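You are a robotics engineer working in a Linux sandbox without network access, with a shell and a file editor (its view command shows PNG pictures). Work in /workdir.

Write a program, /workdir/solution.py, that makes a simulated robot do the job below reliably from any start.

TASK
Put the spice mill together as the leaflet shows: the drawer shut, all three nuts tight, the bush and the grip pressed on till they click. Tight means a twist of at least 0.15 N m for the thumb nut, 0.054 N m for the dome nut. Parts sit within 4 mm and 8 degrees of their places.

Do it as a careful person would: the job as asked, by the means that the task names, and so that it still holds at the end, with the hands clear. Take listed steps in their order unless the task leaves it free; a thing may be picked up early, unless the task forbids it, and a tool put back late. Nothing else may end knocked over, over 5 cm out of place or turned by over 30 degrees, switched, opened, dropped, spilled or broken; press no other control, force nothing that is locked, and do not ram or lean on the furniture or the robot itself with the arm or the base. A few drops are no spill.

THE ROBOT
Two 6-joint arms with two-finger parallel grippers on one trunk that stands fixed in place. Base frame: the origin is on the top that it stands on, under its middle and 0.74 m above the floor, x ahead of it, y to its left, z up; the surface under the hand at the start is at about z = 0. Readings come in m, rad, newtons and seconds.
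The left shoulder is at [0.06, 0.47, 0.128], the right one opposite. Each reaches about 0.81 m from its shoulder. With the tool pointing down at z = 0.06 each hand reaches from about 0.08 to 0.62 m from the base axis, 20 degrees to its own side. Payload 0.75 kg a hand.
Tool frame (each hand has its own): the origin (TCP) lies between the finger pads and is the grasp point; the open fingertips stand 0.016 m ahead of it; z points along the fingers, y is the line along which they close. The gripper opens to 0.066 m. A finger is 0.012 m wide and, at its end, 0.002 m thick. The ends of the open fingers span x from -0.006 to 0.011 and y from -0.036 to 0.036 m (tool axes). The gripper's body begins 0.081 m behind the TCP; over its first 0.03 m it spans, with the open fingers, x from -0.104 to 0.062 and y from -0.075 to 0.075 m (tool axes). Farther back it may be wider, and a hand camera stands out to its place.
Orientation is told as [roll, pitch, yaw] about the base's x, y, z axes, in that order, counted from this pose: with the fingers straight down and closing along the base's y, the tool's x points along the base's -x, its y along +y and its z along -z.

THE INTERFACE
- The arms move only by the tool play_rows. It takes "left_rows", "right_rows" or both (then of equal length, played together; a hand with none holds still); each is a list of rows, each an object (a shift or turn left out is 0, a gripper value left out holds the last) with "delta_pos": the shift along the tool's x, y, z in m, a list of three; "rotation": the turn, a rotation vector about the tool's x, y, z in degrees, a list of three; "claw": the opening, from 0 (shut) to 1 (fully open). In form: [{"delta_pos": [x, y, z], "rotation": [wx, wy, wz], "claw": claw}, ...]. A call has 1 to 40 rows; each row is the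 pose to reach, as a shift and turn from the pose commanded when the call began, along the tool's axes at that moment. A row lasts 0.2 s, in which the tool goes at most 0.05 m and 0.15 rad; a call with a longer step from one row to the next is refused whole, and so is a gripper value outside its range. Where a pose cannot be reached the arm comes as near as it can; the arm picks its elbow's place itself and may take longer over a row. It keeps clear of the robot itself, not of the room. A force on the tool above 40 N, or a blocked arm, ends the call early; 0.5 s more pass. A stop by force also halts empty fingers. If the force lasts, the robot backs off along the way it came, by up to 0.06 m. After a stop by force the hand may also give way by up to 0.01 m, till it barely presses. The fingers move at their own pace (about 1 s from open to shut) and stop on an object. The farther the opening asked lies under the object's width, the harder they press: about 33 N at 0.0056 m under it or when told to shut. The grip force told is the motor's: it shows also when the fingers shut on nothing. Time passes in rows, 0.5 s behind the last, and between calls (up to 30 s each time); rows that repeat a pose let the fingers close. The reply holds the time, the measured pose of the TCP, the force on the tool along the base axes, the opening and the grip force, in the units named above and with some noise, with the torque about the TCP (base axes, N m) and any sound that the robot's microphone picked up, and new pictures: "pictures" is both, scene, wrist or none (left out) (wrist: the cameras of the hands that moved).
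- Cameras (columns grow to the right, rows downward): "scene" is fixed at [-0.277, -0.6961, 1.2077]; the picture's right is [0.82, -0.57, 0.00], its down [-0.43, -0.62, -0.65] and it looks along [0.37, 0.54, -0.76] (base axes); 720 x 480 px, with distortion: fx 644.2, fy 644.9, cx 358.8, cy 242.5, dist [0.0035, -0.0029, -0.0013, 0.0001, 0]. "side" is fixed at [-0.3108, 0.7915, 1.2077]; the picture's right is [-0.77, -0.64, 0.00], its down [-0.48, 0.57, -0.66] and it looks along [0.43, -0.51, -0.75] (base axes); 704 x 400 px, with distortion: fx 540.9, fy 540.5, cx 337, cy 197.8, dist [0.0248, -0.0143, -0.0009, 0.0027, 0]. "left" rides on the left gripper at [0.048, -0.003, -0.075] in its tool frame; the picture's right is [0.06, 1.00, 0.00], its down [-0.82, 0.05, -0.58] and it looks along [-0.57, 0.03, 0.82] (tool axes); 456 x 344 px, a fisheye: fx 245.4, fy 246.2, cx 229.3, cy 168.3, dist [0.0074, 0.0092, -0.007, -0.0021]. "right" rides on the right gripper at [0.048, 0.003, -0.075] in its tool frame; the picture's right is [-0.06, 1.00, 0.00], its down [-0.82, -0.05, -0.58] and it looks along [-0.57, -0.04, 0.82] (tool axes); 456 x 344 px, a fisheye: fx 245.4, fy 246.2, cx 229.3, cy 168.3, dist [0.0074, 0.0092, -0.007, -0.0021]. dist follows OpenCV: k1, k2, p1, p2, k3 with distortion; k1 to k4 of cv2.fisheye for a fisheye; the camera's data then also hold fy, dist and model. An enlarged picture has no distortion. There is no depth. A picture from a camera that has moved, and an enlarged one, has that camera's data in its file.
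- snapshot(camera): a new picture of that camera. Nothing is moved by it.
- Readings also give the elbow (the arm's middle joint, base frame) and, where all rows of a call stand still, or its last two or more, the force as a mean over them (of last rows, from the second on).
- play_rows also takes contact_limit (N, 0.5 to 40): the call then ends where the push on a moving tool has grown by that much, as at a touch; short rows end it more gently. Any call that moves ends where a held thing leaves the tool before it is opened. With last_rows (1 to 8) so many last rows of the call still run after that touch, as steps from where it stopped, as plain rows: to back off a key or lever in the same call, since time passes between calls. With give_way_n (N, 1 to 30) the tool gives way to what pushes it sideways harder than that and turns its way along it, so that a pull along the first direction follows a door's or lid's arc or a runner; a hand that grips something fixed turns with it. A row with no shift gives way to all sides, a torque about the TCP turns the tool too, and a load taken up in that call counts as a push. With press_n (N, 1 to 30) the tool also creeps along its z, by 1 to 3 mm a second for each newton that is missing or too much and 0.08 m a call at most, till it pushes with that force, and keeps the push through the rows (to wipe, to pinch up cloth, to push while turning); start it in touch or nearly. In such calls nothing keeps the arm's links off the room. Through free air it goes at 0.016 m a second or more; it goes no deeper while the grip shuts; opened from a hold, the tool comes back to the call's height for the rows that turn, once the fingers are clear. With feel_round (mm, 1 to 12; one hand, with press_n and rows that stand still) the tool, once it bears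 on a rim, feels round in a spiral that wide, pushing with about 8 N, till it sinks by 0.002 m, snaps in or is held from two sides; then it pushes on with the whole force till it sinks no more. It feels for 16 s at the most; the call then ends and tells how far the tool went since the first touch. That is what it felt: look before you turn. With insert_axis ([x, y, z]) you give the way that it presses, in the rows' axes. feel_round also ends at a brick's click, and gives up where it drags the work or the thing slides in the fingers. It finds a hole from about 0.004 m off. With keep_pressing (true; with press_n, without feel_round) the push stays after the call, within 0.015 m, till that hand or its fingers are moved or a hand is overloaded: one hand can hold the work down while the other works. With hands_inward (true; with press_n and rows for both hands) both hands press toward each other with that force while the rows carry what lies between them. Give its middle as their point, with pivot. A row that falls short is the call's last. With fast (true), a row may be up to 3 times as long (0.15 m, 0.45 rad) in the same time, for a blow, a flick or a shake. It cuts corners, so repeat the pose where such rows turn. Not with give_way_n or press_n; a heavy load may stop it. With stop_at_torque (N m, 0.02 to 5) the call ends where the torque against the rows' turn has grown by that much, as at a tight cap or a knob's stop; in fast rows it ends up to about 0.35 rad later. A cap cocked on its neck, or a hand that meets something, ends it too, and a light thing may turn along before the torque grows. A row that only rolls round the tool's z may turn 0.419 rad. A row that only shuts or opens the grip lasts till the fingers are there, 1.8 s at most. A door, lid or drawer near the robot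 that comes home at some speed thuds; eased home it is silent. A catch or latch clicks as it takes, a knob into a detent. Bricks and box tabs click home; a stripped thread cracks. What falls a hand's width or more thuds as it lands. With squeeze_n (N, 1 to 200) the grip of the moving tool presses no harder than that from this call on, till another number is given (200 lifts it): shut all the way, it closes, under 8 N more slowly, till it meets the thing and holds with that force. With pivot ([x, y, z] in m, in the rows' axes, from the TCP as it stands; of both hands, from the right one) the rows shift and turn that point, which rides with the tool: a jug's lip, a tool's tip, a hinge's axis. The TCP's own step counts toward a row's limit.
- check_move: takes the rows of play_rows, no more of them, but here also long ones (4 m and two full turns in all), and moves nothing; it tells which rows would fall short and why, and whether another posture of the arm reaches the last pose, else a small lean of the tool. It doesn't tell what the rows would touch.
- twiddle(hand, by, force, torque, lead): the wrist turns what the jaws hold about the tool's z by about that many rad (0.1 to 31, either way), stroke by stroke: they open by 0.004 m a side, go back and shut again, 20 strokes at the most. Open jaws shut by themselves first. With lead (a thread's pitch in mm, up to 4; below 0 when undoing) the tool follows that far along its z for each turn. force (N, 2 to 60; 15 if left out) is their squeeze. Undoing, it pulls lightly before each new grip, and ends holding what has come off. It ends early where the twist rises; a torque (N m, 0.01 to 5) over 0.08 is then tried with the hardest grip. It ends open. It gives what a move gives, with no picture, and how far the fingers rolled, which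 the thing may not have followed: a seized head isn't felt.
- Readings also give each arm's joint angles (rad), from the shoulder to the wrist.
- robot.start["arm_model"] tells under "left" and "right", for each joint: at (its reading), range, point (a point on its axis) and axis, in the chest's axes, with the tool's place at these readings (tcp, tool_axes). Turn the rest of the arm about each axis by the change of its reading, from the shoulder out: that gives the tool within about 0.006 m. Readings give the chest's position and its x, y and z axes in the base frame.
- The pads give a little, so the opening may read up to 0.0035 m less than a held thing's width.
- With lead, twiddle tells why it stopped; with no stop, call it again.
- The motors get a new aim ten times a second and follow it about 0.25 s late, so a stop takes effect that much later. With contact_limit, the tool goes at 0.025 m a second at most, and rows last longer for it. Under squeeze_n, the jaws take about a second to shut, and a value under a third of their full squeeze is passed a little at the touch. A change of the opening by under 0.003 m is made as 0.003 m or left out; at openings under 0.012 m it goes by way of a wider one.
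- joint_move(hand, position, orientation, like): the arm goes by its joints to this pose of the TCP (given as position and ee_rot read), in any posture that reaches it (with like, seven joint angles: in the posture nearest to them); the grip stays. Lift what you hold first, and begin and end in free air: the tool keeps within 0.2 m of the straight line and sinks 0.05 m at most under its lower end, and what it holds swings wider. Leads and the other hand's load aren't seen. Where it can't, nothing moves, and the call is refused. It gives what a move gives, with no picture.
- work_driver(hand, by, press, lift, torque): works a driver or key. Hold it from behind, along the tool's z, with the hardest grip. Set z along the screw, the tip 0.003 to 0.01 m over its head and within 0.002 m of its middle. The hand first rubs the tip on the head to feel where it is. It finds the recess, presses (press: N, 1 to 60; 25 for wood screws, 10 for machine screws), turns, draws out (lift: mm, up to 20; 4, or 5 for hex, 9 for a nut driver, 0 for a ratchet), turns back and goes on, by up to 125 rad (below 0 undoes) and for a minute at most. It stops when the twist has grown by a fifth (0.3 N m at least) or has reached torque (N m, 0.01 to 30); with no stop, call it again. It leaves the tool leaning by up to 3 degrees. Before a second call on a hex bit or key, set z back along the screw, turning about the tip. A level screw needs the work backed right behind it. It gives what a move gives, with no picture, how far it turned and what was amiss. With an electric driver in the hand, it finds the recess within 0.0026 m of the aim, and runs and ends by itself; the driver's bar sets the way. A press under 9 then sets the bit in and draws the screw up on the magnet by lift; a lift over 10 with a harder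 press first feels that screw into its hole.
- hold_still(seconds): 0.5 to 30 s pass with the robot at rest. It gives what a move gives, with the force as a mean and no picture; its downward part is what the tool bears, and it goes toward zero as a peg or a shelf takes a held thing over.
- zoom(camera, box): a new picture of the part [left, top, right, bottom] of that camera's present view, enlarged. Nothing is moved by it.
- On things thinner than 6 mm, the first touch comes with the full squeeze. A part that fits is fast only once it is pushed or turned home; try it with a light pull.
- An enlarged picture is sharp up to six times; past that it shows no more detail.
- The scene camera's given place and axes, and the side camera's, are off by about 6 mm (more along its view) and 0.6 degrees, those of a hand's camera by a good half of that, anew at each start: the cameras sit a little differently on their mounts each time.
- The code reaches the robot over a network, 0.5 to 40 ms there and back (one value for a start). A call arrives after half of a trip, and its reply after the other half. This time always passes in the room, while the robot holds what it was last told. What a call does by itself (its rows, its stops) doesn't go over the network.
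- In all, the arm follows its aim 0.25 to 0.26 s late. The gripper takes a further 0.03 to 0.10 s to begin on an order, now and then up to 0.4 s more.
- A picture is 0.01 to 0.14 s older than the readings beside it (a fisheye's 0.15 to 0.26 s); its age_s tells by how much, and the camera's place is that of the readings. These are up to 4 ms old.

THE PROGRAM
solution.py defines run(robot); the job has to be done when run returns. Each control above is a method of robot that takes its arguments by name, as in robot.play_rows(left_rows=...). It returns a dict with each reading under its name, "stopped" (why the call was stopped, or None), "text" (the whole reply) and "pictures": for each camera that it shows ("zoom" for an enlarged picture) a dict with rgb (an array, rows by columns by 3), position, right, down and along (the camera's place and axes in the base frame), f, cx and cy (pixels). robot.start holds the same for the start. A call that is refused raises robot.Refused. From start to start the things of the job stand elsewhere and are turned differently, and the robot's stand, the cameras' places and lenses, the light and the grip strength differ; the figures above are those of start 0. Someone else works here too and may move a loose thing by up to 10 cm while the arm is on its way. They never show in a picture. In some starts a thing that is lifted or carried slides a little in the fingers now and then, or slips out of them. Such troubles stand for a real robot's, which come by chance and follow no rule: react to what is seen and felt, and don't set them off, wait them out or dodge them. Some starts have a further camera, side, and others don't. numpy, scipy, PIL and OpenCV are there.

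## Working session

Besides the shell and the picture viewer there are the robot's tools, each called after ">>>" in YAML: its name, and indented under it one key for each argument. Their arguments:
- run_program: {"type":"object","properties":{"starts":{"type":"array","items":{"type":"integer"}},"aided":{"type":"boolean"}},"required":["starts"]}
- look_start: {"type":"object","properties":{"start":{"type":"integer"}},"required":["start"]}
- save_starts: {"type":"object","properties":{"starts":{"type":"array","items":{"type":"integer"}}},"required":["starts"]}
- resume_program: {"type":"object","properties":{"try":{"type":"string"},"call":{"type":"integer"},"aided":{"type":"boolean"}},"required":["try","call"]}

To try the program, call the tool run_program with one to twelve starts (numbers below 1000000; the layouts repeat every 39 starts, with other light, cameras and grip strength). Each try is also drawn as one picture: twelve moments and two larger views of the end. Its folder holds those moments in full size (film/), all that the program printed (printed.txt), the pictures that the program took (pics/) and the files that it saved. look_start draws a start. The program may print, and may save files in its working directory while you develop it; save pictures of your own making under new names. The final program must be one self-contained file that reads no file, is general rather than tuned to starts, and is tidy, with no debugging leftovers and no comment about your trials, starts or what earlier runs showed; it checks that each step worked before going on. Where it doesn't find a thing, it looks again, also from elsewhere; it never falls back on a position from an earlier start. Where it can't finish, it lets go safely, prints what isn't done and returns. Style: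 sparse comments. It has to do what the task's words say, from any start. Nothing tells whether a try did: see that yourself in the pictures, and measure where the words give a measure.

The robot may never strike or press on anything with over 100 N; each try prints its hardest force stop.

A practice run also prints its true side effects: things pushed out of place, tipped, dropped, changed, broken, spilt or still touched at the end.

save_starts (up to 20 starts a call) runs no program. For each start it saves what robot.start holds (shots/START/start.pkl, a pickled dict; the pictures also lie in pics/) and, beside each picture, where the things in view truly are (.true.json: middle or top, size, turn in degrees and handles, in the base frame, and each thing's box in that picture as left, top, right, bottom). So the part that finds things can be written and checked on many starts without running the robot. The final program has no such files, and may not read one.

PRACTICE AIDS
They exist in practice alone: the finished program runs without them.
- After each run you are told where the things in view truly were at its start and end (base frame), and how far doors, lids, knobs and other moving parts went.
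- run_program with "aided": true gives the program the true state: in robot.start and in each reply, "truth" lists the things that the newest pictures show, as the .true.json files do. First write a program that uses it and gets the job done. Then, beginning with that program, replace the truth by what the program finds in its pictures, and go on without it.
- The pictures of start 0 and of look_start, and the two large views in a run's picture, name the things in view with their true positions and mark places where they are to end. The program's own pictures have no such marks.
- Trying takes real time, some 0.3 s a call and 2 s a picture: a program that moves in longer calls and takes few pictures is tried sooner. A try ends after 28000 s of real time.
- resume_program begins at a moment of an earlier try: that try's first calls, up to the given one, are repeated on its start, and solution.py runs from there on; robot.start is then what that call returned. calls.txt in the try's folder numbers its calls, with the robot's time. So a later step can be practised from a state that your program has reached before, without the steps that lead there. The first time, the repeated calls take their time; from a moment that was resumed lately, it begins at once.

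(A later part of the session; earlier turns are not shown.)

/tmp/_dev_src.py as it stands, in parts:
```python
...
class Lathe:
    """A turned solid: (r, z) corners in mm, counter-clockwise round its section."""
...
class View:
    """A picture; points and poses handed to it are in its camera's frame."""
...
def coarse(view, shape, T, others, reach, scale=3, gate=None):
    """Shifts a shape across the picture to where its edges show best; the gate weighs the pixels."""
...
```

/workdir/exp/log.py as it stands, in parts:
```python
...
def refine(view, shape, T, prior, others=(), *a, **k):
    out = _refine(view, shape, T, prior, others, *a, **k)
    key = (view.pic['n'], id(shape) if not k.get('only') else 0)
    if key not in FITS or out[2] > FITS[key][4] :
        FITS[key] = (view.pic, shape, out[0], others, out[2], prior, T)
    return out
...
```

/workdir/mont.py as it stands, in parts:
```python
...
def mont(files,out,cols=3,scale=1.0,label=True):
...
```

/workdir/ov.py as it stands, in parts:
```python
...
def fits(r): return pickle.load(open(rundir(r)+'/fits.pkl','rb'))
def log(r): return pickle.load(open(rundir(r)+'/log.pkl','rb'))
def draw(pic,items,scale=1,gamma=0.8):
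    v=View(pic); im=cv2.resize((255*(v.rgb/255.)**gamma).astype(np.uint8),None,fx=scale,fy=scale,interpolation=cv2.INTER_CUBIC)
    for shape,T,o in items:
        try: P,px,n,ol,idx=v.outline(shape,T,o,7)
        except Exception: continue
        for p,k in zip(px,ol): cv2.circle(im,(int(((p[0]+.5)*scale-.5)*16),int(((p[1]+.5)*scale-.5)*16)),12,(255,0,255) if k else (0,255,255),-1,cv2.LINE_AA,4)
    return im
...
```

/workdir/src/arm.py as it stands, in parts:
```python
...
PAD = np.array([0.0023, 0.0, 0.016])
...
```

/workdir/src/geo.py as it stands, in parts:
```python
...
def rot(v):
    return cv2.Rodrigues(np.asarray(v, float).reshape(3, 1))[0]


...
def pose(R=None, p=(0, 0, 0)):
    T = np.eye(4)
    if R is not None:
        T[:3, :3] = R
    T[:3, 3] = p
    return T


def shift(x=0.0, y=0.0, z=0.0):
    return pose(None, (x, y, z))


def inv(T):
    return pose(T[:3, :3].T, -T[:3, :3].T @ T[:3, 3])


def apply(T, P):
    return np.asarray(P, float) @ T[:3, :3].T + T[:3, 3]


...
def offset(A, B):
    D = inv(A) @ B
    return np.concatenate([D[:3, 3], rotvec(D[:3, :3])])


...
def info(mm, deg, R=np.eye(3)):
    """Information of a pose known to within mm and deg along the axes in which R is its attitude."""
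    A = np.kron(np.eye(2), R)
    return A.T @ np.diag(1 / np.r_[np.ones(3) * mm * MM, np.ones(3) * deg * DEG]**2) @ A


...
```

```bash
cd /workdir && cat runs/029_start8/trace.txt | cut -c1-170 | grep -v -e settle -e blob -e 'hold 0' -e mine -e ' look ' -e ' frame ' -e 'roll True' -e enter; ls -la runs/029_start8 | head -40
```

```text
41 mill [0.34 0.1 ] [-5.32  1.76  0.    0.    0.    0.25] [np.float64(2.4405906803419675), np.float64(1.086985211219894)]
124 MISPLACED thumb nut 0.01
124 MISPLACED bush 0.01
124 == 0 drawer t 177.00
124   plan drawer 0.1s left final 0.25 [-25.5  257.82] [-83.   0.] lean [10, 10]
127   sight drawer 0.39 [-2.66 -0.42  0.73]
136   hold? 0.38 0.40 [ 0.16  0.02 -0.2   0.    0.06  0.04]
147   feed 2 left -1.05 [-0.64 -1.44 -1.07  0.26  0.17  0.06] F [0.4 0.1 1.9]
156   feed 9 left -0.95 [ 0.95 -0.44 -0.26  0.63  0.57 -0.06] F [-1.6  4.2  0.3]
160   TRUE mill drawer [-52.  -1.  33.] -89.00 0 [0.012, 0.054] 
160 == 1 shut_drawer t 223.60
162   drawer 0.39 [ 0.57 -1.43  0.45  0.06 -0.22  0.64] -31.48
180   feed 12 left 2.27 [ 1.73 -0.55 -4.72  1.29  2.01 -1.56] F [-13.    9.4  -4.5]
184   TRUE mill drawer [-22.  -1.  33.] -90.00 0 [0.012, 0.054] 
186   drawer 0.44 [-2.61 -0.95  0.5   0.06 -0.4   0.17] -0.88
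186 == 2 spindle t 245.50
186   plan spindle 2.8s right final 3.84 [ 64.77 -16.79] [0. 0.] lean [46, 50]
189   sight spindle 0.44 [-2.11  3.15 -3.98]
207 STOP play_rows stopped in row 2 (right hand): the force on the tool passed its limit at 44 N (the readings are from after the stop); the commanded pose is now the mea
212   hold? 0.12 0.17 [ 0.09 -0.    2.13  0.09 -0.5   0.11]
221   feed 2 left -0.56 [ 0.19  2.05 -8.56 -0.06 -0.57 -0.26] F [-0.5  0.7  0.4]
223   feed 2 left -0.25 [-2.45  1.58 -2.25 -0.25 -0.43 -0.59] F [-0.3 -0.2  1.4]
227   TRUE grinding spindle [ -3.  -2. 125.] 119.00 4 [0.056, 0.195] 
227 == 3 ring t 296.80
227   plan ring 0.6s left final 0.28 [-130.19 -112.1 ] [0. 0.] lean [25, 25]
230   sight ring 0.09 [ 0.53 -1.16 -0.27]
249   hold? 0.30 0.33 [-0.32  0.03  0.56  0.02 -0.45 -0.01]
251   tip 0.34 [ -7.46  -4.71 192.73] 0 [29.0]
257   feed 2 left -0.95 [ -0.36   0.39 -12.95   0.33   0.31   0.26] F [ 0.2  0.  -0.1]
274   feed 3 left -1.97 [ 0.3   0.5  -5.97 -0.08  0.6  -0.18] F [-0.2 -0.9  0.9]
275   feed 1 left 1.81 [ 1.36  0.52 -0.19 -0.04  0.13 -0.2 ] F [0.  0.7 6. ]
279   TRUE grinding ring [ 1.  0. 97.] -101.00 0 [0.087, 0.106] 
279 == 4 hopper t 359.50
279   plan hopper 0.4s left final 0.25 [-143.99   96.88] [0. 0.] lean [32, 32]
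281   sight hopper 0.29 [-2.18 -0.01  0.88]
301   hold? 0.10 0.16 [ 2.19  0.62 -0.7   1.04 -4.9  -0.02]
303   tip 0.32 [ -7.13  -3.68 192.79] 0 [29.0]
308   feed 2 left -0.67 [ -1.48  -0.36 -12.67  -0.31   0.3    0.17] F [0.  0.4 1.3]
313   feed 1 left 7.52 [ 2.83 -0.51  1.52 -0.4  -1.38  0.27] F [-1.6  0.8  6.5]
315   feed 1 left 7.73 [ 5.43 -0.82  1.73 -0.7  -2.43  0.3 ] F [-2.7  2.7 15.5]
317   hold? 0.17 0.18 [-0.58 -0.09  3.55  0.23  1.09 -0.02]
323   feed 1 left 7.09 [ 2.72  0.18  1.09  0.2  -0.46 -0.25] F [-0.7  2.   9.3]
325   feed 1 left 7.33 [ 3.12  0.1   1.33  0.01 -1.56 -0.36] F [-3.   3.2 16.1]
327   hold? 0.16 0.18 [0.61 0.09 0.08 0.64 4.53 0.06]
333   feed 1 left 7.06 [ 3.16 -0.77  1.06 -0.36 -0.59  0.08] F [-0.4  0.9  6.6]
335   feed 1 left 7.49 [ 5.77 -0.9   1.49 -0.38 -1.74  0.16] F [-2.2  1.6 16.7]
337   hold? 0.16 0.18 [ 0.3  -0.06  1.64  0.53  4.26  0.06]
342   feed 1 left 6.88 [ 3.07 -0.27  0.88 -0.03 -0.43  0.22] F [-1.   2.3  8.8]
344   feed 1 left 7.31 [ 3.9  -0.46  1.31 -0.24 -1.71  0.28] F [-1.   3.3 16.9]
346   hold? 0.17 0.16 [0.51 0.1  0.54 0.58 4.58 0.04]
354   feed 1 left 6.77 [ 2.37 -0.74  0.77 -0.23 -0.1   0.07] F [-1.3  1.3  6.7]
356   feed 1 left 7.01 [ 3.99 -0.53  1.01 -0.39 -1.01  0.24] F [-2.2  1.3 13.4]
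358   hold? 0.13 0.17 [0.41 0.32 0.51 0.86 5.35 0.02]
370   feed 1 left 6.97 [ 3.92 -0.77  0.97 -0.14 -0.17  0.02] F [-0.7  2.1  5.6]
372   feed 1 left 7.34 [ 4.63 -0.81  1.34 -0.08 -1.42 -0.27] F [-1.8  2.6 13.6]
372 TROUBLE the hopper does not go in
379   feed 2 left 0.79 [-0.93 -0.71 -0.21 -0.03  0.45 -0.12] F [-0.1  1.   8.7]
384   TRUE brass hopper [ 60. 351.  18.] -133.00 0 [0.0, 0.035] 
385   plan hopper 0.5s left final 0.22 [ 62.79 348.68] [0. 0.] lean [32, 32]
387   sight hopper 0.29 [-1.05  2.31  1.51]
396   hold? 0.11 0.12 [-1.6   0.02  2.02 -0.83  1.64  0.08]
398   tip 0.35 [ -8.54  -4.23 192.71] 0 [29.0]
405   feed 4 left -0.55 [ -1.45  -0.41 -12.55  -0.28  -0.48  -0.11] F [ 0.3 -0.1  1. ]
417   feed 1 left 7.29 [ 2.39  0.07  1.28 -0.02 -0.36  0.09] F [-0.8  1.4  6. ]
419   feed 1 left 7.43 [ 4.8  -0.7   1.43 -0.07 -1.29 -0.2 ] F [-0.4  2.3 13.5]
421   hold? 0.12 0.18 [-1.27  0.17  2.31 -0.97  0.95  0.07]
430   feed 2 left -0.85 [-0.05  0.26 -6.85  0.14  0.27  0.27] F [0.6 0.3 0.2]
432   feed 2 left 2.02 [ 0.72  0.38  0.02  0.1  -0.37  0.28] F [-2.6  3.5  9.1]
437   TRUE brass hopper [ -0.   0. 112.] 1.00 0 [0.094, 0.129] 
437 == 5 bridge t 574.40
437   plan bridge 0.1s left final 0.74 [-131.95  470.4 ] [0. 0.] lean [20, 20]
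439   sight bridge 0.21 [-1.16  0.01  0.13]
450   hold? 0.25 0.28 [ 0.1   0.03 -0.72 -0.09  0.32  0.11]
452   tip 0.62 [ -8.03  -6.09 192.67] 0 [29.0]
461   feed 4 left -1.31 [ -1.    -0.08 -13.31  -0.     0.11   0.22] F [ 1.9 -1.6  0.2]
471   feed 3 left -1.43 [-0.45  0.37 -8.43 -0.16 -0.17 -0.27] F [ 0.8 -0.9 -0.2]
474   feed 3 left 1.77 [ 0.32  0.67 -0.23  0.19 -0.67 -0.19] F [-0.7  2.   9.6]
478   TRUE mill bridge [ -0.   0. 137.] -91.00 0 [0.131, 0.142] 
478 == 6 thumb_nut t 618.40
478   plan thumb nut 0.6s left final 0.01 [126.42  29.68] [ 0. 62.] lean [0, 0]
480   sight thumb nut 0.42 [-6.29  2.73 -1.55]
480 TROUBLE the thumb nut has moved
483   plan thumb nut 0.6s left final 0.01 [120.14  32.41] [ 0. 62.] lean [0, 0]
485   sight thumb nut 0.47 [-3.66  2.09 -0.27]
500   hold? 0.12 0.54 [-2.7   0.35 -1.17  0.21  0.08  0.  ]
512   feed 2 left 8.22 [ 0.07  0.23  8.22 -0.2  -0.03  0.11] F [ 0.9 -0.5  6.6]
515   pull 2.74 [ -2.7   1.9 -17.5] 8.16
517 == 7 tighten_thumb_nut t 666.00
544 STOP play_rows stopped in row 27 (left hand): the torque grew by the amount asked; the commanded pose is now the measured one
545   roll False 2.18 M -0.01 F [ 0.9 -1.6 -1.1] tip [  0.88  61.98 145.21] 25.50
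547 STOP play_rows stopped in row 9 (left hand): the torque grew by the amount asked; the commanded pose is now the measured one
548   roll False 0.32 M -0.01 F [-0.9  0.5  0.8] tip [ -0.26  61.48 145.32] 24.80
548   tight after 5.51 stopped in row 9 (left hand): the torque grew by the amount asked; the commanded pose is now the measured one
552   TRUE thumb nut [ -0.  62. 147.] -30.00 0 [0.14, 0.154] 
552 == 8 thumb_nut t 754.30
552   plan thumb nut 5.2s right relay 0.70 [  55.27 -177.16] [-210.13 -100.83] lean [0, 0]
555   sight thumb nut 0.00 [-7.74 -2.35 -2.21]
555 TROUBLE the thumb nut is not where it lay
566   plan thumb nut 0.5s left final 2.88 [ -30.9  -158.38] [  0. -62.] lean [3, 3]
569   sight thumb nut 0.48 [-0.41 -0.93  0.22]
582   hold? 0.40 0.58 [-0.51  0.04  0.95 -0.06 -1.03  0.  ]
595   feed 3 left 5.13 [ 0.57  0.67  5.13 -0.18  0.35 -0.03] F [ 3.6 -5.9  5.4]
598   pull 0.40 [ -0.4   2.1 -14.6] 5.40
600 == 9 tighten_thumb_nut t 824.00
634 STOP play_rows stopped in row 18 (left hand): the torque grew by the amount asked; the commanded pose is now the measured one
635   roll False 0.44 M 0.03 F [ 0.1 -0.3 -2.9] tip [ -1.05 -62.46 142.83] 26.00
639 STOP play_rows stopped in row 11 (left hand): the torque grew by the amount asked; the commanded pose is now the measured one
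640   roll False 0.39 M -0.08 F [-0.4  0.5 -2.4] tip [ -1.07 -62.53 143.7 ] 24.80
640   tight after 5.23 stopped in row 11 (left hand): the torque grew by the amount asked; the commanded pose is now the measured one
644   TRUE thumb nut [ -0. -62. 147.] 28.00 0 [0.14, 0.154] 
644 == 10 bush t 920.00
644   plan bush 1.1s left final 0.02 [128.1   99.07] [0. 0.] lean [10, 10]
646   sight bush 0.43 [-5.83  1.5   0.02]
656   hold? 0.37 0.37 [-0.02  0.    0.03 -0.18  0.08  0.03]
658   tip 0.33 [ -0.33  -0.42 193.  ] 0 [28.0]
667   feed 4 left -1.34 [ -1.18   0.16 -27.34  -0.18  -0.04   0.2 ] F [ 1.7 -3.6  1.9]
672   feed 1 left 0.42 [ 1.15 -0.05 -3.58 -0.16 -0.16  0.06] F [ 0.8 -0.7  2.1]
673   feed 1 left 1.30 [ 1.82 -0.16  0.8  -0.17 -0.42  0.03] F [ 1.2 -1.8  7.2]
677   TRUE nylon bush [ -0.   0. 144.] 68.00 0 [0.135, 0.152] 
677 == 11 press_bush t 951.80
679   top [ 0.94 -0.93  1.04]
685   press 10 [-1.2 -1.   9.4] [ 1.11 -1.22  0.2 ]
686   press 17 [ 0.3  0.1 15.4] [ 1.11 -1.21  0.09]
687   press 24 [ 1.2 -1.4 18.9] [ 1.11 -1.12 -0.1 ]
688     heard: snap
688   press 30 [ 1.7 -1.9 27. ] [ 1.19 -1.02 -1.2 ]
691   TRUE nylon bush [ -0.   0. 143.] 68.00 0 [0.134, 0.151] 
691 == 12 spacer t 964.80
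691   plan spacer 0.7s left final 0.02 [  6.15 135.92] [0. 0.] lean [10, 10]
693   sight spacer 0.38 [-2.59  0.71  0.02]
707   hold? 0.35 0.36 [-0.05  0.03  0.1   0.06  0.19 -0.01]
708   tip 0.29 [ -0.11  -0.73 193.  ] 0 [30.0]
714   feed 3 left -0.34 [ -0.78  -0.   -16.34  -0.03   0.34   0.28] F [ 2.9 -4.6  1.6]
720   feed 6 left 0.51 [-0.36  0.12  0.51  0.09 -0.97  0.38] F [ 3.5 -5.9  6. ]
724   TRUE spacer [ -0.   0. 157.] -17.00 0 [0.151, 0.162] 
724 == 13 collar t 997.10
724   plan collar 0.4s left final 1.73 [ -24.45 -225.71] [0. 0.] lean [25, 25]
726   sight collar 0.38 [-1.85 -0.06 -0.33]
737   hold? 0.34 0.36 [-0.28  0.03  0.49 -0.07 -0.36  0.03]
738   tip 0.23 [ -0.52  -0.21 193.  ] 31 [30.0]
754   feed 5 left -1.29 [ -1.13   0.31 -17.29   0.3   -0.61  -0.07] F [ 1.7 -3.6  1.4]
758   feed 4 left 1.45 [ 0.31  0.2   1.45  0.28 -1.54  0.08] F [-0.9  1.   8.9]
762   TRUE notched collar [ -0.   0. 167.] 92.00 0 [0.162, 0.171] 
762 == 14 crank t 1032.90
762   plan crank 0.1s left final 2.57 [-122.22 -279.91] [0. 0.] lean [30, 30]
764   sight crank 0.35 [-0.45 -0.09 -0.09]
776   hold? 0.31 0.31 [-0.25  0.04  0.84 -0.02 -0.26  0.02]
777   tip 0.19 [  0.12   0.07 193.  ] 31 [30.0]
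787   feed 3 left -1.31 [ -0.25   0.1  -16.31   0.03   0.22   0.22] F [ 0.5 -0.7  1.5]
789   feed 2 left 1.38 [ 1.13  0.32  1.38  0.07 -0.48  0.29] F [-0.4  0.9  9.7]
793   TRUE mill crank [ 21. -35. 180.] -59.00 9 [0.16, 0.2] 
793 == 15 dome_nut t 1064.20
793   plan dome nut 3.4s right relay 0.30 [ 172.2  -157.32] [-150.13 -101.1 ] lean [15, 15]
796   sight dome nut 0.30 [2.56 1.89 1.44]
814   feed 1 left 2.19 [ 1.29  0.02  1.19 -0.15  0.16  0.1 ] F [-0.4 -3.1  4.8]
818   TRUE dome nut [-150. -100.   10.] 35.00 0 [0.0, 0.019] 
818   plan dome nut 0.6s left final 0.01 [-149.82  -99.85] [0. 0.] lean [0, 0]
821   sight dome nut 0.40 [-1.19 -0.37  0.61]
835   hold? 0.29 0.28 [-0.12  0.04  0.23 -0.12 -1.8  -0.03]
836   tip 0.15 [  0.61  -0.14 193.  ] 31 [31.0]
846   feed 2 left 7.92 [-0.12  1.02  7.92 -0.14  0.2   0.12] F [ 2.7 -3.8  4.6]
849   pull 1.48 [-0.4  0.2 -4.9] 8.50
851 == 16 tighten_dome_nut t 1154.30
885 STOP play_rows stopped in row 24 (left hand): the torque grew by the amount asked; the commanded pose is now the measured one
886   roll False 1.68 M -0.02 F [ 2.1 -1.8  1.1] tip [ -0.73  -0.45 184.44] 20.80
890 STOP play_rows stopped in row 12 (left hand): the torque grew by the amount asked; the commanded pose is now the measured one
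891   roll False 0.42 M -0.03 F [ 1.4 -2.2 -0.8] tip [ -1.03  -0.55 185.05] 20.50
891   tight after 5.43 stopped in row 12 (left hand): the torque grew by the amount asked; the commanded pose is now the measured one
899   TRUE dome nut [  1.   0. 193.] -73.00 0 [0.184, 0.203] 
899 == 17 grip t 1265.10
899   plan grip 0.8s right final 2.24 [  44.83 -284.42] [  0.  -80.3] lean [37, 50]
902   sight grip 0.37 [ 0.12 -1.42  3.19]
913   hold? 0.30 0.33 [-0.01  0.1  -0.5  -0.21 -1.2  -0.25]
914   pin 0.31 [ 0.83  0.29 -0.04 -0.03  0.1   1.13]
926   feed 3 left -1.78 [-0.38  0.55 -9.78  0.24 -0.07  0.65] F [0.4 0.8 1.1]
927   feed 1 left -1.29 [-0.15  0.77 -1.29  0.28 -0.04  0.57] F [1.5 0.7 1.5]
931   TRUE crank grip [  3. -82. 195.] -86.00 3 [0.177, 0.212] 
931 == 18 press_grip t 1304.80
934   top [-1.11 -0.35 -0.29]
938   press 10 [-1.7  1.9  3.4] [-1.24  0.75 -5.13]
939   press 17 [ 0.8 -1.9 10.5] [-1.81  0.05 -7.16]
940     heard: snap
940   press 24 [ 1.4 -4.8 17.8] [-4.72 -2.02 -9.35]
943   TRUE crank grip [ -1. -81. 193.] -88.00 3 [0.175, 0.211] 
944 == end DONE t 1326.20
total 120644
drwxr-xr-x  4 agent agent     4096 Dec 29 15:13 .
drwxr-xr-x 54 agent agent     4096 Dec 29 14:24 ..
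-rw-r--r--  1 agent agent    20057 Jan  1  1970 calls.txt
-rw-r--r--  1 agent agent  1126454 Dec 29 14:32 ck_0.pkl
-rw-r--r--  1 agent agent  1126533 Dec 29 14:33 ck_1.pkl
-rw-r--r--  1 agent agent  1126838 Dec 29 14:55 ck_10.pkl
-rw-r--r--  1 agent agent  1126840 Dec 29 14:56 ck_11.pkl
-rw-r--r--  1 agent agent  1126839 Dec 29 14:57 ck_12.pkl
-rw-r--r--  1 agent agent  1126844 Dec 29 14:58 ck_13.pkl
-rw-r--r--  1 agent agent  1126844 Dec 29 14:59 ck_14.pkl
-rw-r--r--  1 agent agent  1126838 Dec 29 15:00 ck_15.pkl
-rw-r--r--  1 agent agent  1126850 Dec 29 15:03 ck_16.pkl
-rw-r--r--  1 agent agent  1126853 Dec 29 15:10 ck_17.pkl
-rw-r--r--  1 agent agent  1126851 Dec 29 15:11 ck_18.pkl
-rw-r--r--  1 agent agent  1126606 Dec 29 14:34 ck_2.pkl
-rw-r--r--  1 agent agent  1126728 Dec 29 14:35 ck_3.pkl
-rw-r--r--  1 agent agent  1126770 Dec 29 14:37 ck_4.pkl
-rw-r--r--  1 agent agent  1126697 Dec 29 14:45 ck_5.pkl
-rw-r--r--  1 agent agent  1126693 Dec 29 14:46 ck_6.pkl
-rw-r--r--  1 agent agent  1126791 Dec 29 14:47 ck_7.pkl
-rw-r--r--  1 agent agent  1126717 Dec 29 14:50 ck_8.pkl
-rw-r--r--  1 agent agent  1126913 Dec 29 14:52 ck_9.pkl
-rw-r--r--  1 agent agent  1126929 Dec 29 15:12 ck_end.pkl
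drwxr-xr-x  2 agent agent     4096 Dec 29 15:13 film
-rw-r--r--  1 agent agent  1655468 Jan  1  1970 film.png
-rw-r--r--  1 agent agent 97845698 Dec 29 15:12 fits.pkl
-rw-r--r--  1 agent agent  1226360 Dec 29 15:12 log.pkl
drwxr-xr-x  2 agent agent    12288 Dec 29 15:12 pics
-rw-r--r--  1 agent agent        0 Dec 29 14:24 printed.txt
-rw-r--r--  1 agent agent   110725 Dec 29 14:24 solution.py
-rw-r--r--  1 agent agent    25232 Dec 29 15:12 trace.txt
```

```bash
cd /workdir && cat ov.py cr.py ck.py; sed -n '/== 5 bridge/,/^411/p' runs/029_start0/trace.txt | cut -c1-190; python3 ov.py 029_start0:354,356,390,411
```

```text
"""ov.py run n1 n2 ... : overlays of logged fits (no n: list)"""
from dev import *
import types
from mont import mont
g=load('src/geo.py','src/vis.py','src/arm.py','src/room.py','src/parts.py','src/scene.py','src/find.py','src/job.py','src/steps.py')
globals().update({k:v for k,v in g.items() if k!='__name__'})
m=types.ModuleType('sol'); m.__dict__.update(g); sys.modules['sol']=m
np.set_printoptions(linewidth=200,suppress=True,precision=2)
_vi=View.__init__
def _vinit(self,pic): _vi(self,pic); self.pic=pic
View.__init__=_vinit
def rundir(r): return sorted(glob.glob('/workdir/runs/'+r+'*'),key=len)[0] if not os.path.exists('/workdir/runs/'+r) else '/workdir/runs/'+r
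def fits(r): return pickle.load(open(rundir(r)+'/fits.pkl','rb'))
def log(r): return pickle.load(open(rundir(r)+'/log.pkl','rb'))
def draw(pic,items,scale=1,gamma=0.8):
    v=View(pic); im=cv2.resize((255*(v.rgb/255.)**gamma).astype(np.uint8),None,fx=scale,fy=scale,interpolation=cv2.INTER_CUBIC)
    for shape,T,o in items:
        try: P,px,n,ol,idx=v.outline(shape,T,o,7)
        except Exception: continue
        for p,k in zip(px,ol): cv2.circle(im,(int(((p[0]+.5)*scale-.5)*16),int(((p[1]+.5)*scale-.5)*16)),12,(255,0,255) if k else (0,255,255),-1,cv2.LINE_AA,4)
    return im
def show(spec,scale=1):
    r,ns=spec.split(':'); F=fits(r); out=[]
    for n in map(int,ns.split(',')):
        fs=[f for k,f in F.items() if k[0]==n]
        im=draw(fs[0][0],[f[1:4] for f in fs],scale); cv2.putText(im,'%s:%d %s'%(r[-7:],n,' '.join('%.2f'%f[4] for f in fs)),(4,16),0,0.5,(255,0,0),1); out.append(im)
    return out
if __name__=='__main__':
    if ':' not in sys.argv[1]: print([(k[0],round(float(f[4]),2)) for k,f in fits(sys.argv[1]).items()])
    else:
        sc=float(os.environ.get('S',0.8)); ims=[i for s in sys.argv[1:] for i in show(s,sc)]
        mont(ims,'v/a.png',int(os.environ.get('C',4)),1,False)
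"""cr.py run:n,n  [half mm] : crops round the fitted thing, plain and with overlay"""
from ov import *
half=float(os.environ.get('H',22)); ims=[]; ims2=[]
for spec in sys.argv[1:]:
    r,ns=spec.split(':'); F=fits(r)
    for n in map(int,ns.split(',')):
        f=[f for k,f in F.items() if k[0]==n][-1]; v=View(f[0]); T=f[2]
        P=v.outline(f[1],T,())[1]; c=(P.min(0)+P.max(0))/2 if os.environ.get('M') else v.pixels(T[None,:3,3])[0]
        sc=150/(half*v.f[0]/T[2,3]/1000)
        for out,items in ((ims,[]),(ims2,[f[1:4]])):
            out.append(cv2.getRectSubPix(draw(f[0],items,sc),(300,300),tuple((c+.5)*sc)))
        cv2.putText(ims[-1],'%d %.2f'%(n,f[4]),(4,16),0,0.5,(255,0,0),1)
mont(ims+ims2,'v/a.png',len(ims),1,False)
"""from ck import * ; job = get('018_start2','left_nut')"""
from dev import *
import types, io
g=load('src/geo.py','src/vis.py','src/arm.py','src/room.py','src/parts.py','src/scene.py','src/find.py','src/job.py','src/steps.py')
globals().update({k:v for k,v in g.items() if k!='__name__'})
m=types.ModuleType('sol'); m.__dict__.update(g); sys.modules['sol']=m
np.set_printoptions(linewidth=200,suppress=True,precision=2)
class Up(pickle.Unpickler):
    def persistent_load(self,i): return [None,*KINDS,*FRAME_BLOCKS,*FIXTURES][i]
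def get(run,name):
    n,blob=pickle.load(open('/workdir/runs/%s/ck_%s.pkl'%(run,name),'rb'))
    return Up(io.BytesIO(blob)).load()
339 == 5 bridge t 439.40
339   plan bridge 0.1s left final 1.09 [ 45.24 331.04] [0. 0.] lean [15, 15]
341   sight bridge 0.21 [-2.25  1.33 -0.59]
344   settle True 2 [ 1.76 -0.56  0.32] -> [ 0.96 -0.62  1.69 -0.25 -0.79 -0.28]
350   settle True 5 [-2.29  1.11 -3.4 ] -> [-0.18 -0.13  0.1  -0.16 -0.7  -0.28]
354   hold? 0.21 0.24 [-0.2  -0.02 -1.2   0.2  -1.32 -0.02]
354   hold 0.21 open 15.40 [ 0.63  0.35  0.38 -0.25  0.62  0.46]
355   frame 0.82 [ 0.28 -0.1  -0.03] [0.   0.01 0.04]
356   tip 0.65 [  2.28  18.19 191.91] 0 [76.0]
356   enter [  2.28  18.19 191.91]
362   settle True 4 [-1.87 -1.28  2.15] -> [ 0.85 -0.13  1.52 -0.21 -0.05  0.13]
366   feed 4 left 0.32 [  1.3   -0.96 -11.68   0.59  -0.93  -0.3 ] F [ 2.8 -3.1  5.3]
366   enter [  0.28  -0.1  151.37]
384   settle False 16 [ -7.01  -4.89 -15.67] -> [-15.74  -9.61  -0.13  -0.06   0.35  -0.99]
386   feed 2 left 4.76 [-6.69 10.97 -2.24  1.09 -0.32  1.31] F [ 5.2 -1.4  4.1]
388   feed 1 left 6.34 [-3.42  2.32 -0.66  0.95 -0.62  1.02] F [-1.   6.  11.1]
390   hold? 0.12 0.13 [-0.1  -0.15  1.59  0.05 -0.73  0.08]
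390   hold 0.12 open 12.40 [ 0.13 -0.07  0.06 -0.02  0.14 -0.47]
406   settle True 14 [ 1.11 -0.91  0.28] -> [ 0.44 -0.3   1.09 -0.53 -0.41  0.18]
407   feed 1 left 7.74 [-0.15 -0.17  0.74 -0.11 -0.01 -0.02] F [ 0.2  0.7 10.7]
409   feed 1 left 7.23 [-0.86  2.18  0.23  0.17 -0.37  0.14] F [-2.6  7.5 15.5]
411   hold? 0.12 0.14 [-0.15 -0.01 -1.17  0.03  0.81  0.06]
```

View /workdir/v/a.png

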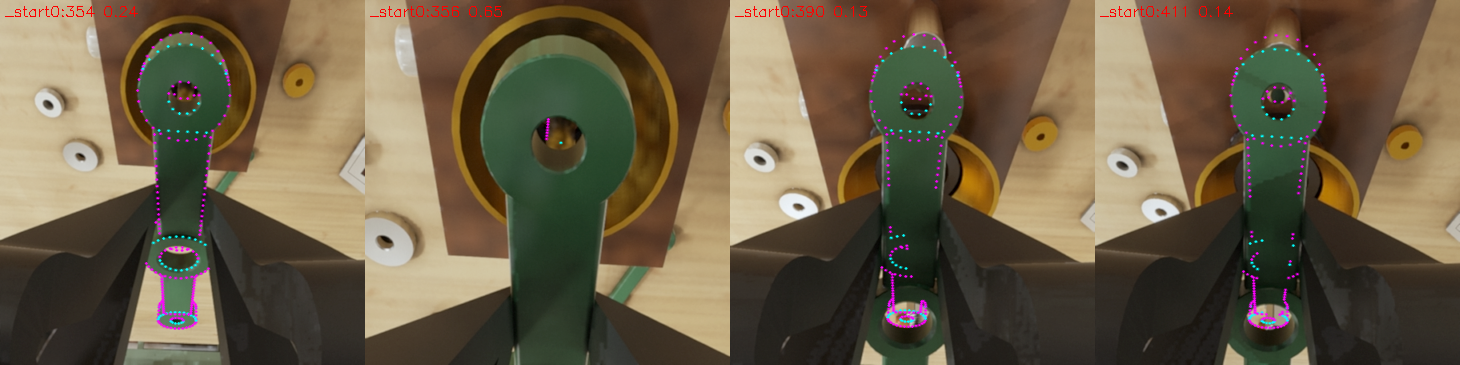

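```bash
cd /workdir && python3 ov.py 029_start8:281,301,317,358,396,421 029_start35:242 029_start0:315; grep -n -A3 '^301\|^396\|^421' runs/029_start8/trace.txt | cut -c1-150
```

```text
124:301   hold? 0.10 0.16 [ 2.19  0.62 -0.7   1.04 -4.9  -0.02]
125:301   hold 0.16 open 2.70 [-0.56  1.18  0.92  2.83 -1.11  0.  ]
126-302   frame 0.41 [-0.7   0.49 -0.08] [-0.02 -0.03  0.03]
127-303   tip 0.32 [ -7.13  -3.68 192.79] 0 [29.0]
128-303   enter [ -7.13  -3.68 192.79]
--
169:396   hold? 0.11 0.12 [-1.6   0.02  2.02 -0.83  1.64  0.08]
170:396   hold 0.11 open 2.00 [-0.05  0.52 -0.09  1.27 -0.42  0.  ]
171-397   frame 0.51 [-1.29 -0.03 -0.09] [ 0.01 -0.04  0.04]
172-398   tip 0.35 [ -8.54  -4.23 192.71] 0 [29.0]
173-398   enter [ -8.54  -4.23 192.71]
--
180:421   hold? 0.12 0.18 [-1.27  0.17  2.31 -0.97  0.95  0.07]
181:421   hold 0.18 open 2.00 [ 1.98 -0.79 -1.14  1.38 -1.4   0.  ]
182-428   settle True 5 [ 1.58 -3.01  1.76] -> [-0.14 -0.37  1.04 -0.59 -0.28 -0.24]
183-430   feed 2 left -0.85 [-0.05  0.26 -6.85  0.14  0.27  0.27] F [0.6 0.3 0.2]
184-432   feed 2 left 2.02 [ 0.72  0.38  0.02  0.1  -0.37  0.28] F [-2.6  3.5  9.1]
```

View /workdir/v/a.png

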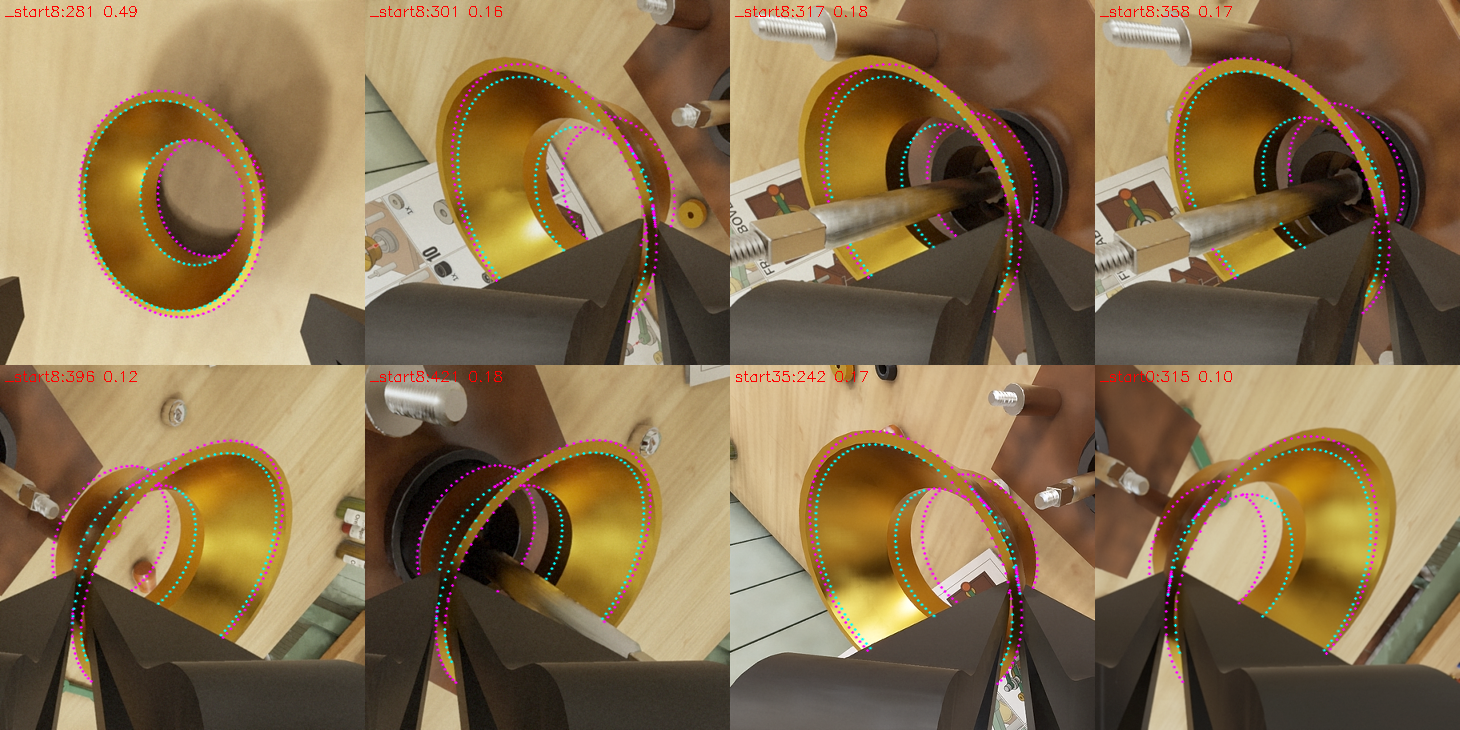

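```bash
cd /workdir && cat > t40.py <<'E'
from ov import *
from scipy.optimize import least_squares
items=[]
for r,ns in (('029_start8',(281,301,317,358,387,396,421)),('029_start35',(228,242)),('029_start0',(308,315))):
    F=fits(r)
    for n in ns:
        f=[f for k,f in F.items() if k[0]==n][-1]
        items.append([r[-7:]+':%d'%n,View(f[0]),f[2],f[3][:1],f[5][0]])
def shape(p):
    ri,ro,zi,zo,Ro,Ri,H=p
    return [Lathe([(ri,0),(ro,0),(ro,zo),(Ro,H),(Ri,H),(ri,zi)])]
p=np.array([23.9,26.2,14,14.1,39.3,36.65,35.2])
for it in items:
    name,v,T,o,T0=it
    c=[]
    for ax in range(-16,17,4):
        for ay in range(-16,17,4):
            piv=shift(-0.034,0,0.029)
            U=T@piv@pose(rot(np.radians([ax,ay,0])))@inv(piv)
            U2,s=coarse(v,shape(p),U,o,12); c.append((s,pose(U[:3,:3],U2[:3,3])))
    c.sort(key=lambda x:-x[0])
    U,_,s=max((refine(v,shape(p),U,(U,info(5,6)),o,(10,6,4,3)) for _,U in c[:5]),key=lambda x:x[2])
    it[2]=U; d=offset(T,U); print(name,round(s,2),d[:3]*1000,np.degrees(d[3:]))
def score(p,upd=False):
    t=0
    for it in items:
        U,_,s=refine(it[1],shape(p),it[2],(it[2],info(5,6)),it[3],(4,3)); t+=s
        if upd: it[2]=U
    return t/len(items)
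best=score(p,True); print(best)
for step in (1,0.5,0.25):
    for rep in range(2):
        for i in range(6):
            for sg in (1,-1):
                q=p.copy(); q[i]+=sg*step; s=score(q)
                if s>best: p=q; best=score(p,True); break
        print(step,p,best)
ims=[]
for it in items:
    im=draw(it[1].pic,[(shape(p),it[2],it[3])],0.8); cv2.putText(im,it[0],(4,16),0,0.5,(255,0,0),1); ims.append(im)
    d=offset(it[4],it[2]); print(it[0],d[:3]*1000,np.degrees(d[3:]))
mont(ims[:8],'v/a.png',4,1,False)
E
OMP_NUM_THREADS=1 python3 t40.py
```

```text
_start8:281 0.52 [-0.39  0.52 -0.91] [ 0.18 -0.07 -0.  ]
_start8:301 0.43 [ 3.97 -3.15  1.01] [-3.17 -4.53  0.05]
_start8:317 0.41 [ 2.24 -2.81  4.63] [-1.86 -5.05 -0.  ]
_start8:358 0.4 [3.04 1.94 1.24] [ 2.75 -3.32 -0.05]
_start8:387 0.48 [-0.74  0.3  -1.1 ] [-0.13  0.04 -0.04]
_start8:396 0.38 [ 2.63 -1.61  1.88] [-2.23 -3.56 -0.07]
_start8:421 0.38 [ 2.21 -0.93  2.53] [-1.83 -3.65 -0.05]
start35:228 0.54 [-0.37  0.36 -0.71] [ 0.05  0.05 -0.03]
start35:242 0.37 [2.79 0.04 1.18] [ 0.47 -3.33  0.03]
_start0:308 0.42 [ 0.51 -0.33 -0.91] [-0.06  0.12  0.1 ]
_start0:315 0.29 [4.69 5.19 0.5 ] [ 5.18 -4.67 -0.14]
0.4272647317218992
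1 [23.9  25.2  14.   15.1  39.3  36.65 35.2 ] 0.4402584742580396
1 [23.9  24.2  14.   15.1  39.3  36.65 35.2 ] 0.4529093984266535
0.5 [23.9  24.2  14.   15.1  39.3  36.65 35.2 ] 0.4529093984266535
0.5 [23.9  24.2  14.   15.1  39.3  36.65 35.2 ] 0.4529093984266535
0.25 [23.9  24.45 14.   15.35 39.3  36.65 35.2 ] 0.453720070934803
0.25 [23.9  24.45 14.   15.6  39.3  36.65 35.2 ] 0.45423495788641516
_start8:281 [-0.78  0.64 -0.94] [ 0.28 -0.1  -0.39]
_start8:301 [ 3.48 -3.05  1.92] [-4.14 -5.54 -0.5 ]
_start8:317 [ 2.09 -2.85  5.27] [-2.8  -5.28 -0.49]
_start8:358 [3.38 1.98 1.13] [ 3.36 -4.15  0.3 ]
_start8:387 [-0.58  1.09 -1.15] [-0.15  0.07 -0.18]
_start8:396 [ 4.04 -2.17  0.69] [-0.81 -4.39  0.68]
_start8:421 [ 3.94 -1.66  1.27] [-1.01 -4.61  0.37]
start35:228 [-0.49  0.28 -0.71] [ 0.06  0.06 -1.2 ]
start35:242 [ 2.38 -0.31  2.51] [ 0.37 -3.93  0.13]
_start0:308 [ 0.51 -0.76 -0.92] [-0.07  0.17  0.46]
_start0:315 [2.58 4.69 2.85] [ 5.51 -4.12 -0.29]
```

View /workdir/v/a.png

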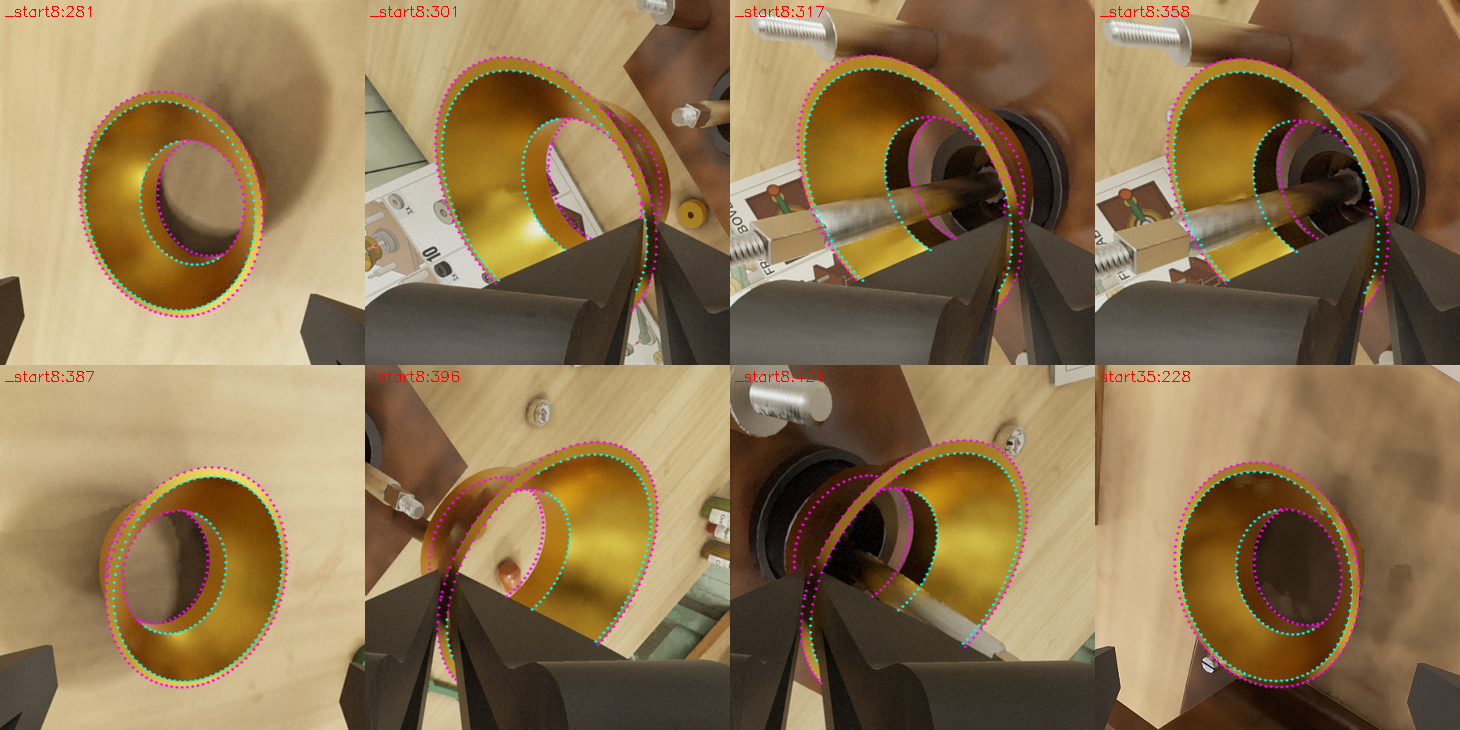

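```bash
cd /workdir && python3 ov.py 029_start8:480,485,230,189,212 029_start35:172,184,744; python3 - <<'E'
from ov import *
for r,a,b in (('029_start35',172,183),('029_start8',198,211)):
    for e in log(r):
        if e['tag']=='move' and a<=e['n']<=b:
            print(e['n'],apply(e['T'],PAD)*1000,'lean %.0f'%np.degrees(np.arccos(-e['T'][2,2])),e['f'],'%.1f'%(e['opening']*1000),(e['stopped'] or '')[:20])
E
```

```text
173 [-198.08   81.63   30.51] lean 37 [ 0.  -0.4  1.7] 21.6 
174 [-198.85   80.76    4.95] lean 37 [-0.1 -0.6  2. ] 21.6 
175 [-198.53   81.17    3.48] lean 37 [-1.   4.9 11.4] 21.6 
176 [-198.58   81.36    3.49] lean 38 [ 0.3  5.9 19. ] 21.4 
177 [-198.58   81.23    3.52] lean 38 [-0.6 10.2 26.3] 20.9 
178 [-198.56   81.21    3.44] lean 38 [-1.6 12.8 31. ] 20.9 
180 [-198.62   81.18    3.57] lean 38 [-0.5 -1.2 -1.3] 21.6 stopped in row 2 (le
181 [-198.62   81.19    3.68] lean 38 [0.1 0.  0.6] 9.0 
182 [-199.18   81.89   57.72] lean 38 [ 0.8 -0.1 -3.9] 9.0 
183 [ 15.77  14.6  209.41] lean 59 [-0.9  3.8 -1.6] 9.0 
198 [120.76 -80.     9.04] lean 49 [-11.1 -13.6  17.7] 23.2 
199 [120.91 -79.79   9.16] lean 50 [-12.2 -15.2  19.2] 23.8 
200 [121.11 -79.77   9.12] lean 50 [ -5.8 -10.7  21.2] 23.8 
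201 [121.22 -79.8    9.16] lean 50 [ -6.2 -13.2  23.2] 24.0 
202 [120.92 -79.84   9.01] lean 49 [-12.3 -15.5  22.4] 23.5 
203 [120.89 -79.8    9.07] lean 49 [-12.4 -17.1  25.2] 23.5 
204 [121.28 -79.6    9.07] lean 50 [ -7.  -14.5  29.2] 24.3 
205 [121.09 -79.76   9.17] lean 50 [ -8.7 -16.6  27.8] 24.0 
206 [121.19 -79.76   9.17] lean 50 [-11.6 -19.7  31.5] 24.0 
208 [120.92 -80.35   9.63] lean 50 [6.  3.9 0.5] 24.8 stopped in row 2 (ri
209 [120.77 -80.83   8.69] lean 50 [4.2 4.  0.3] 9.0 
210 [121.16 -82.24  58.7 ] lean 49 [ 1.1  1.1 -3.6] 9.0 
211 [  7.34  15.83 207.51] lean 48 [ 1.4  6.9 -0.3] 9.0 
```

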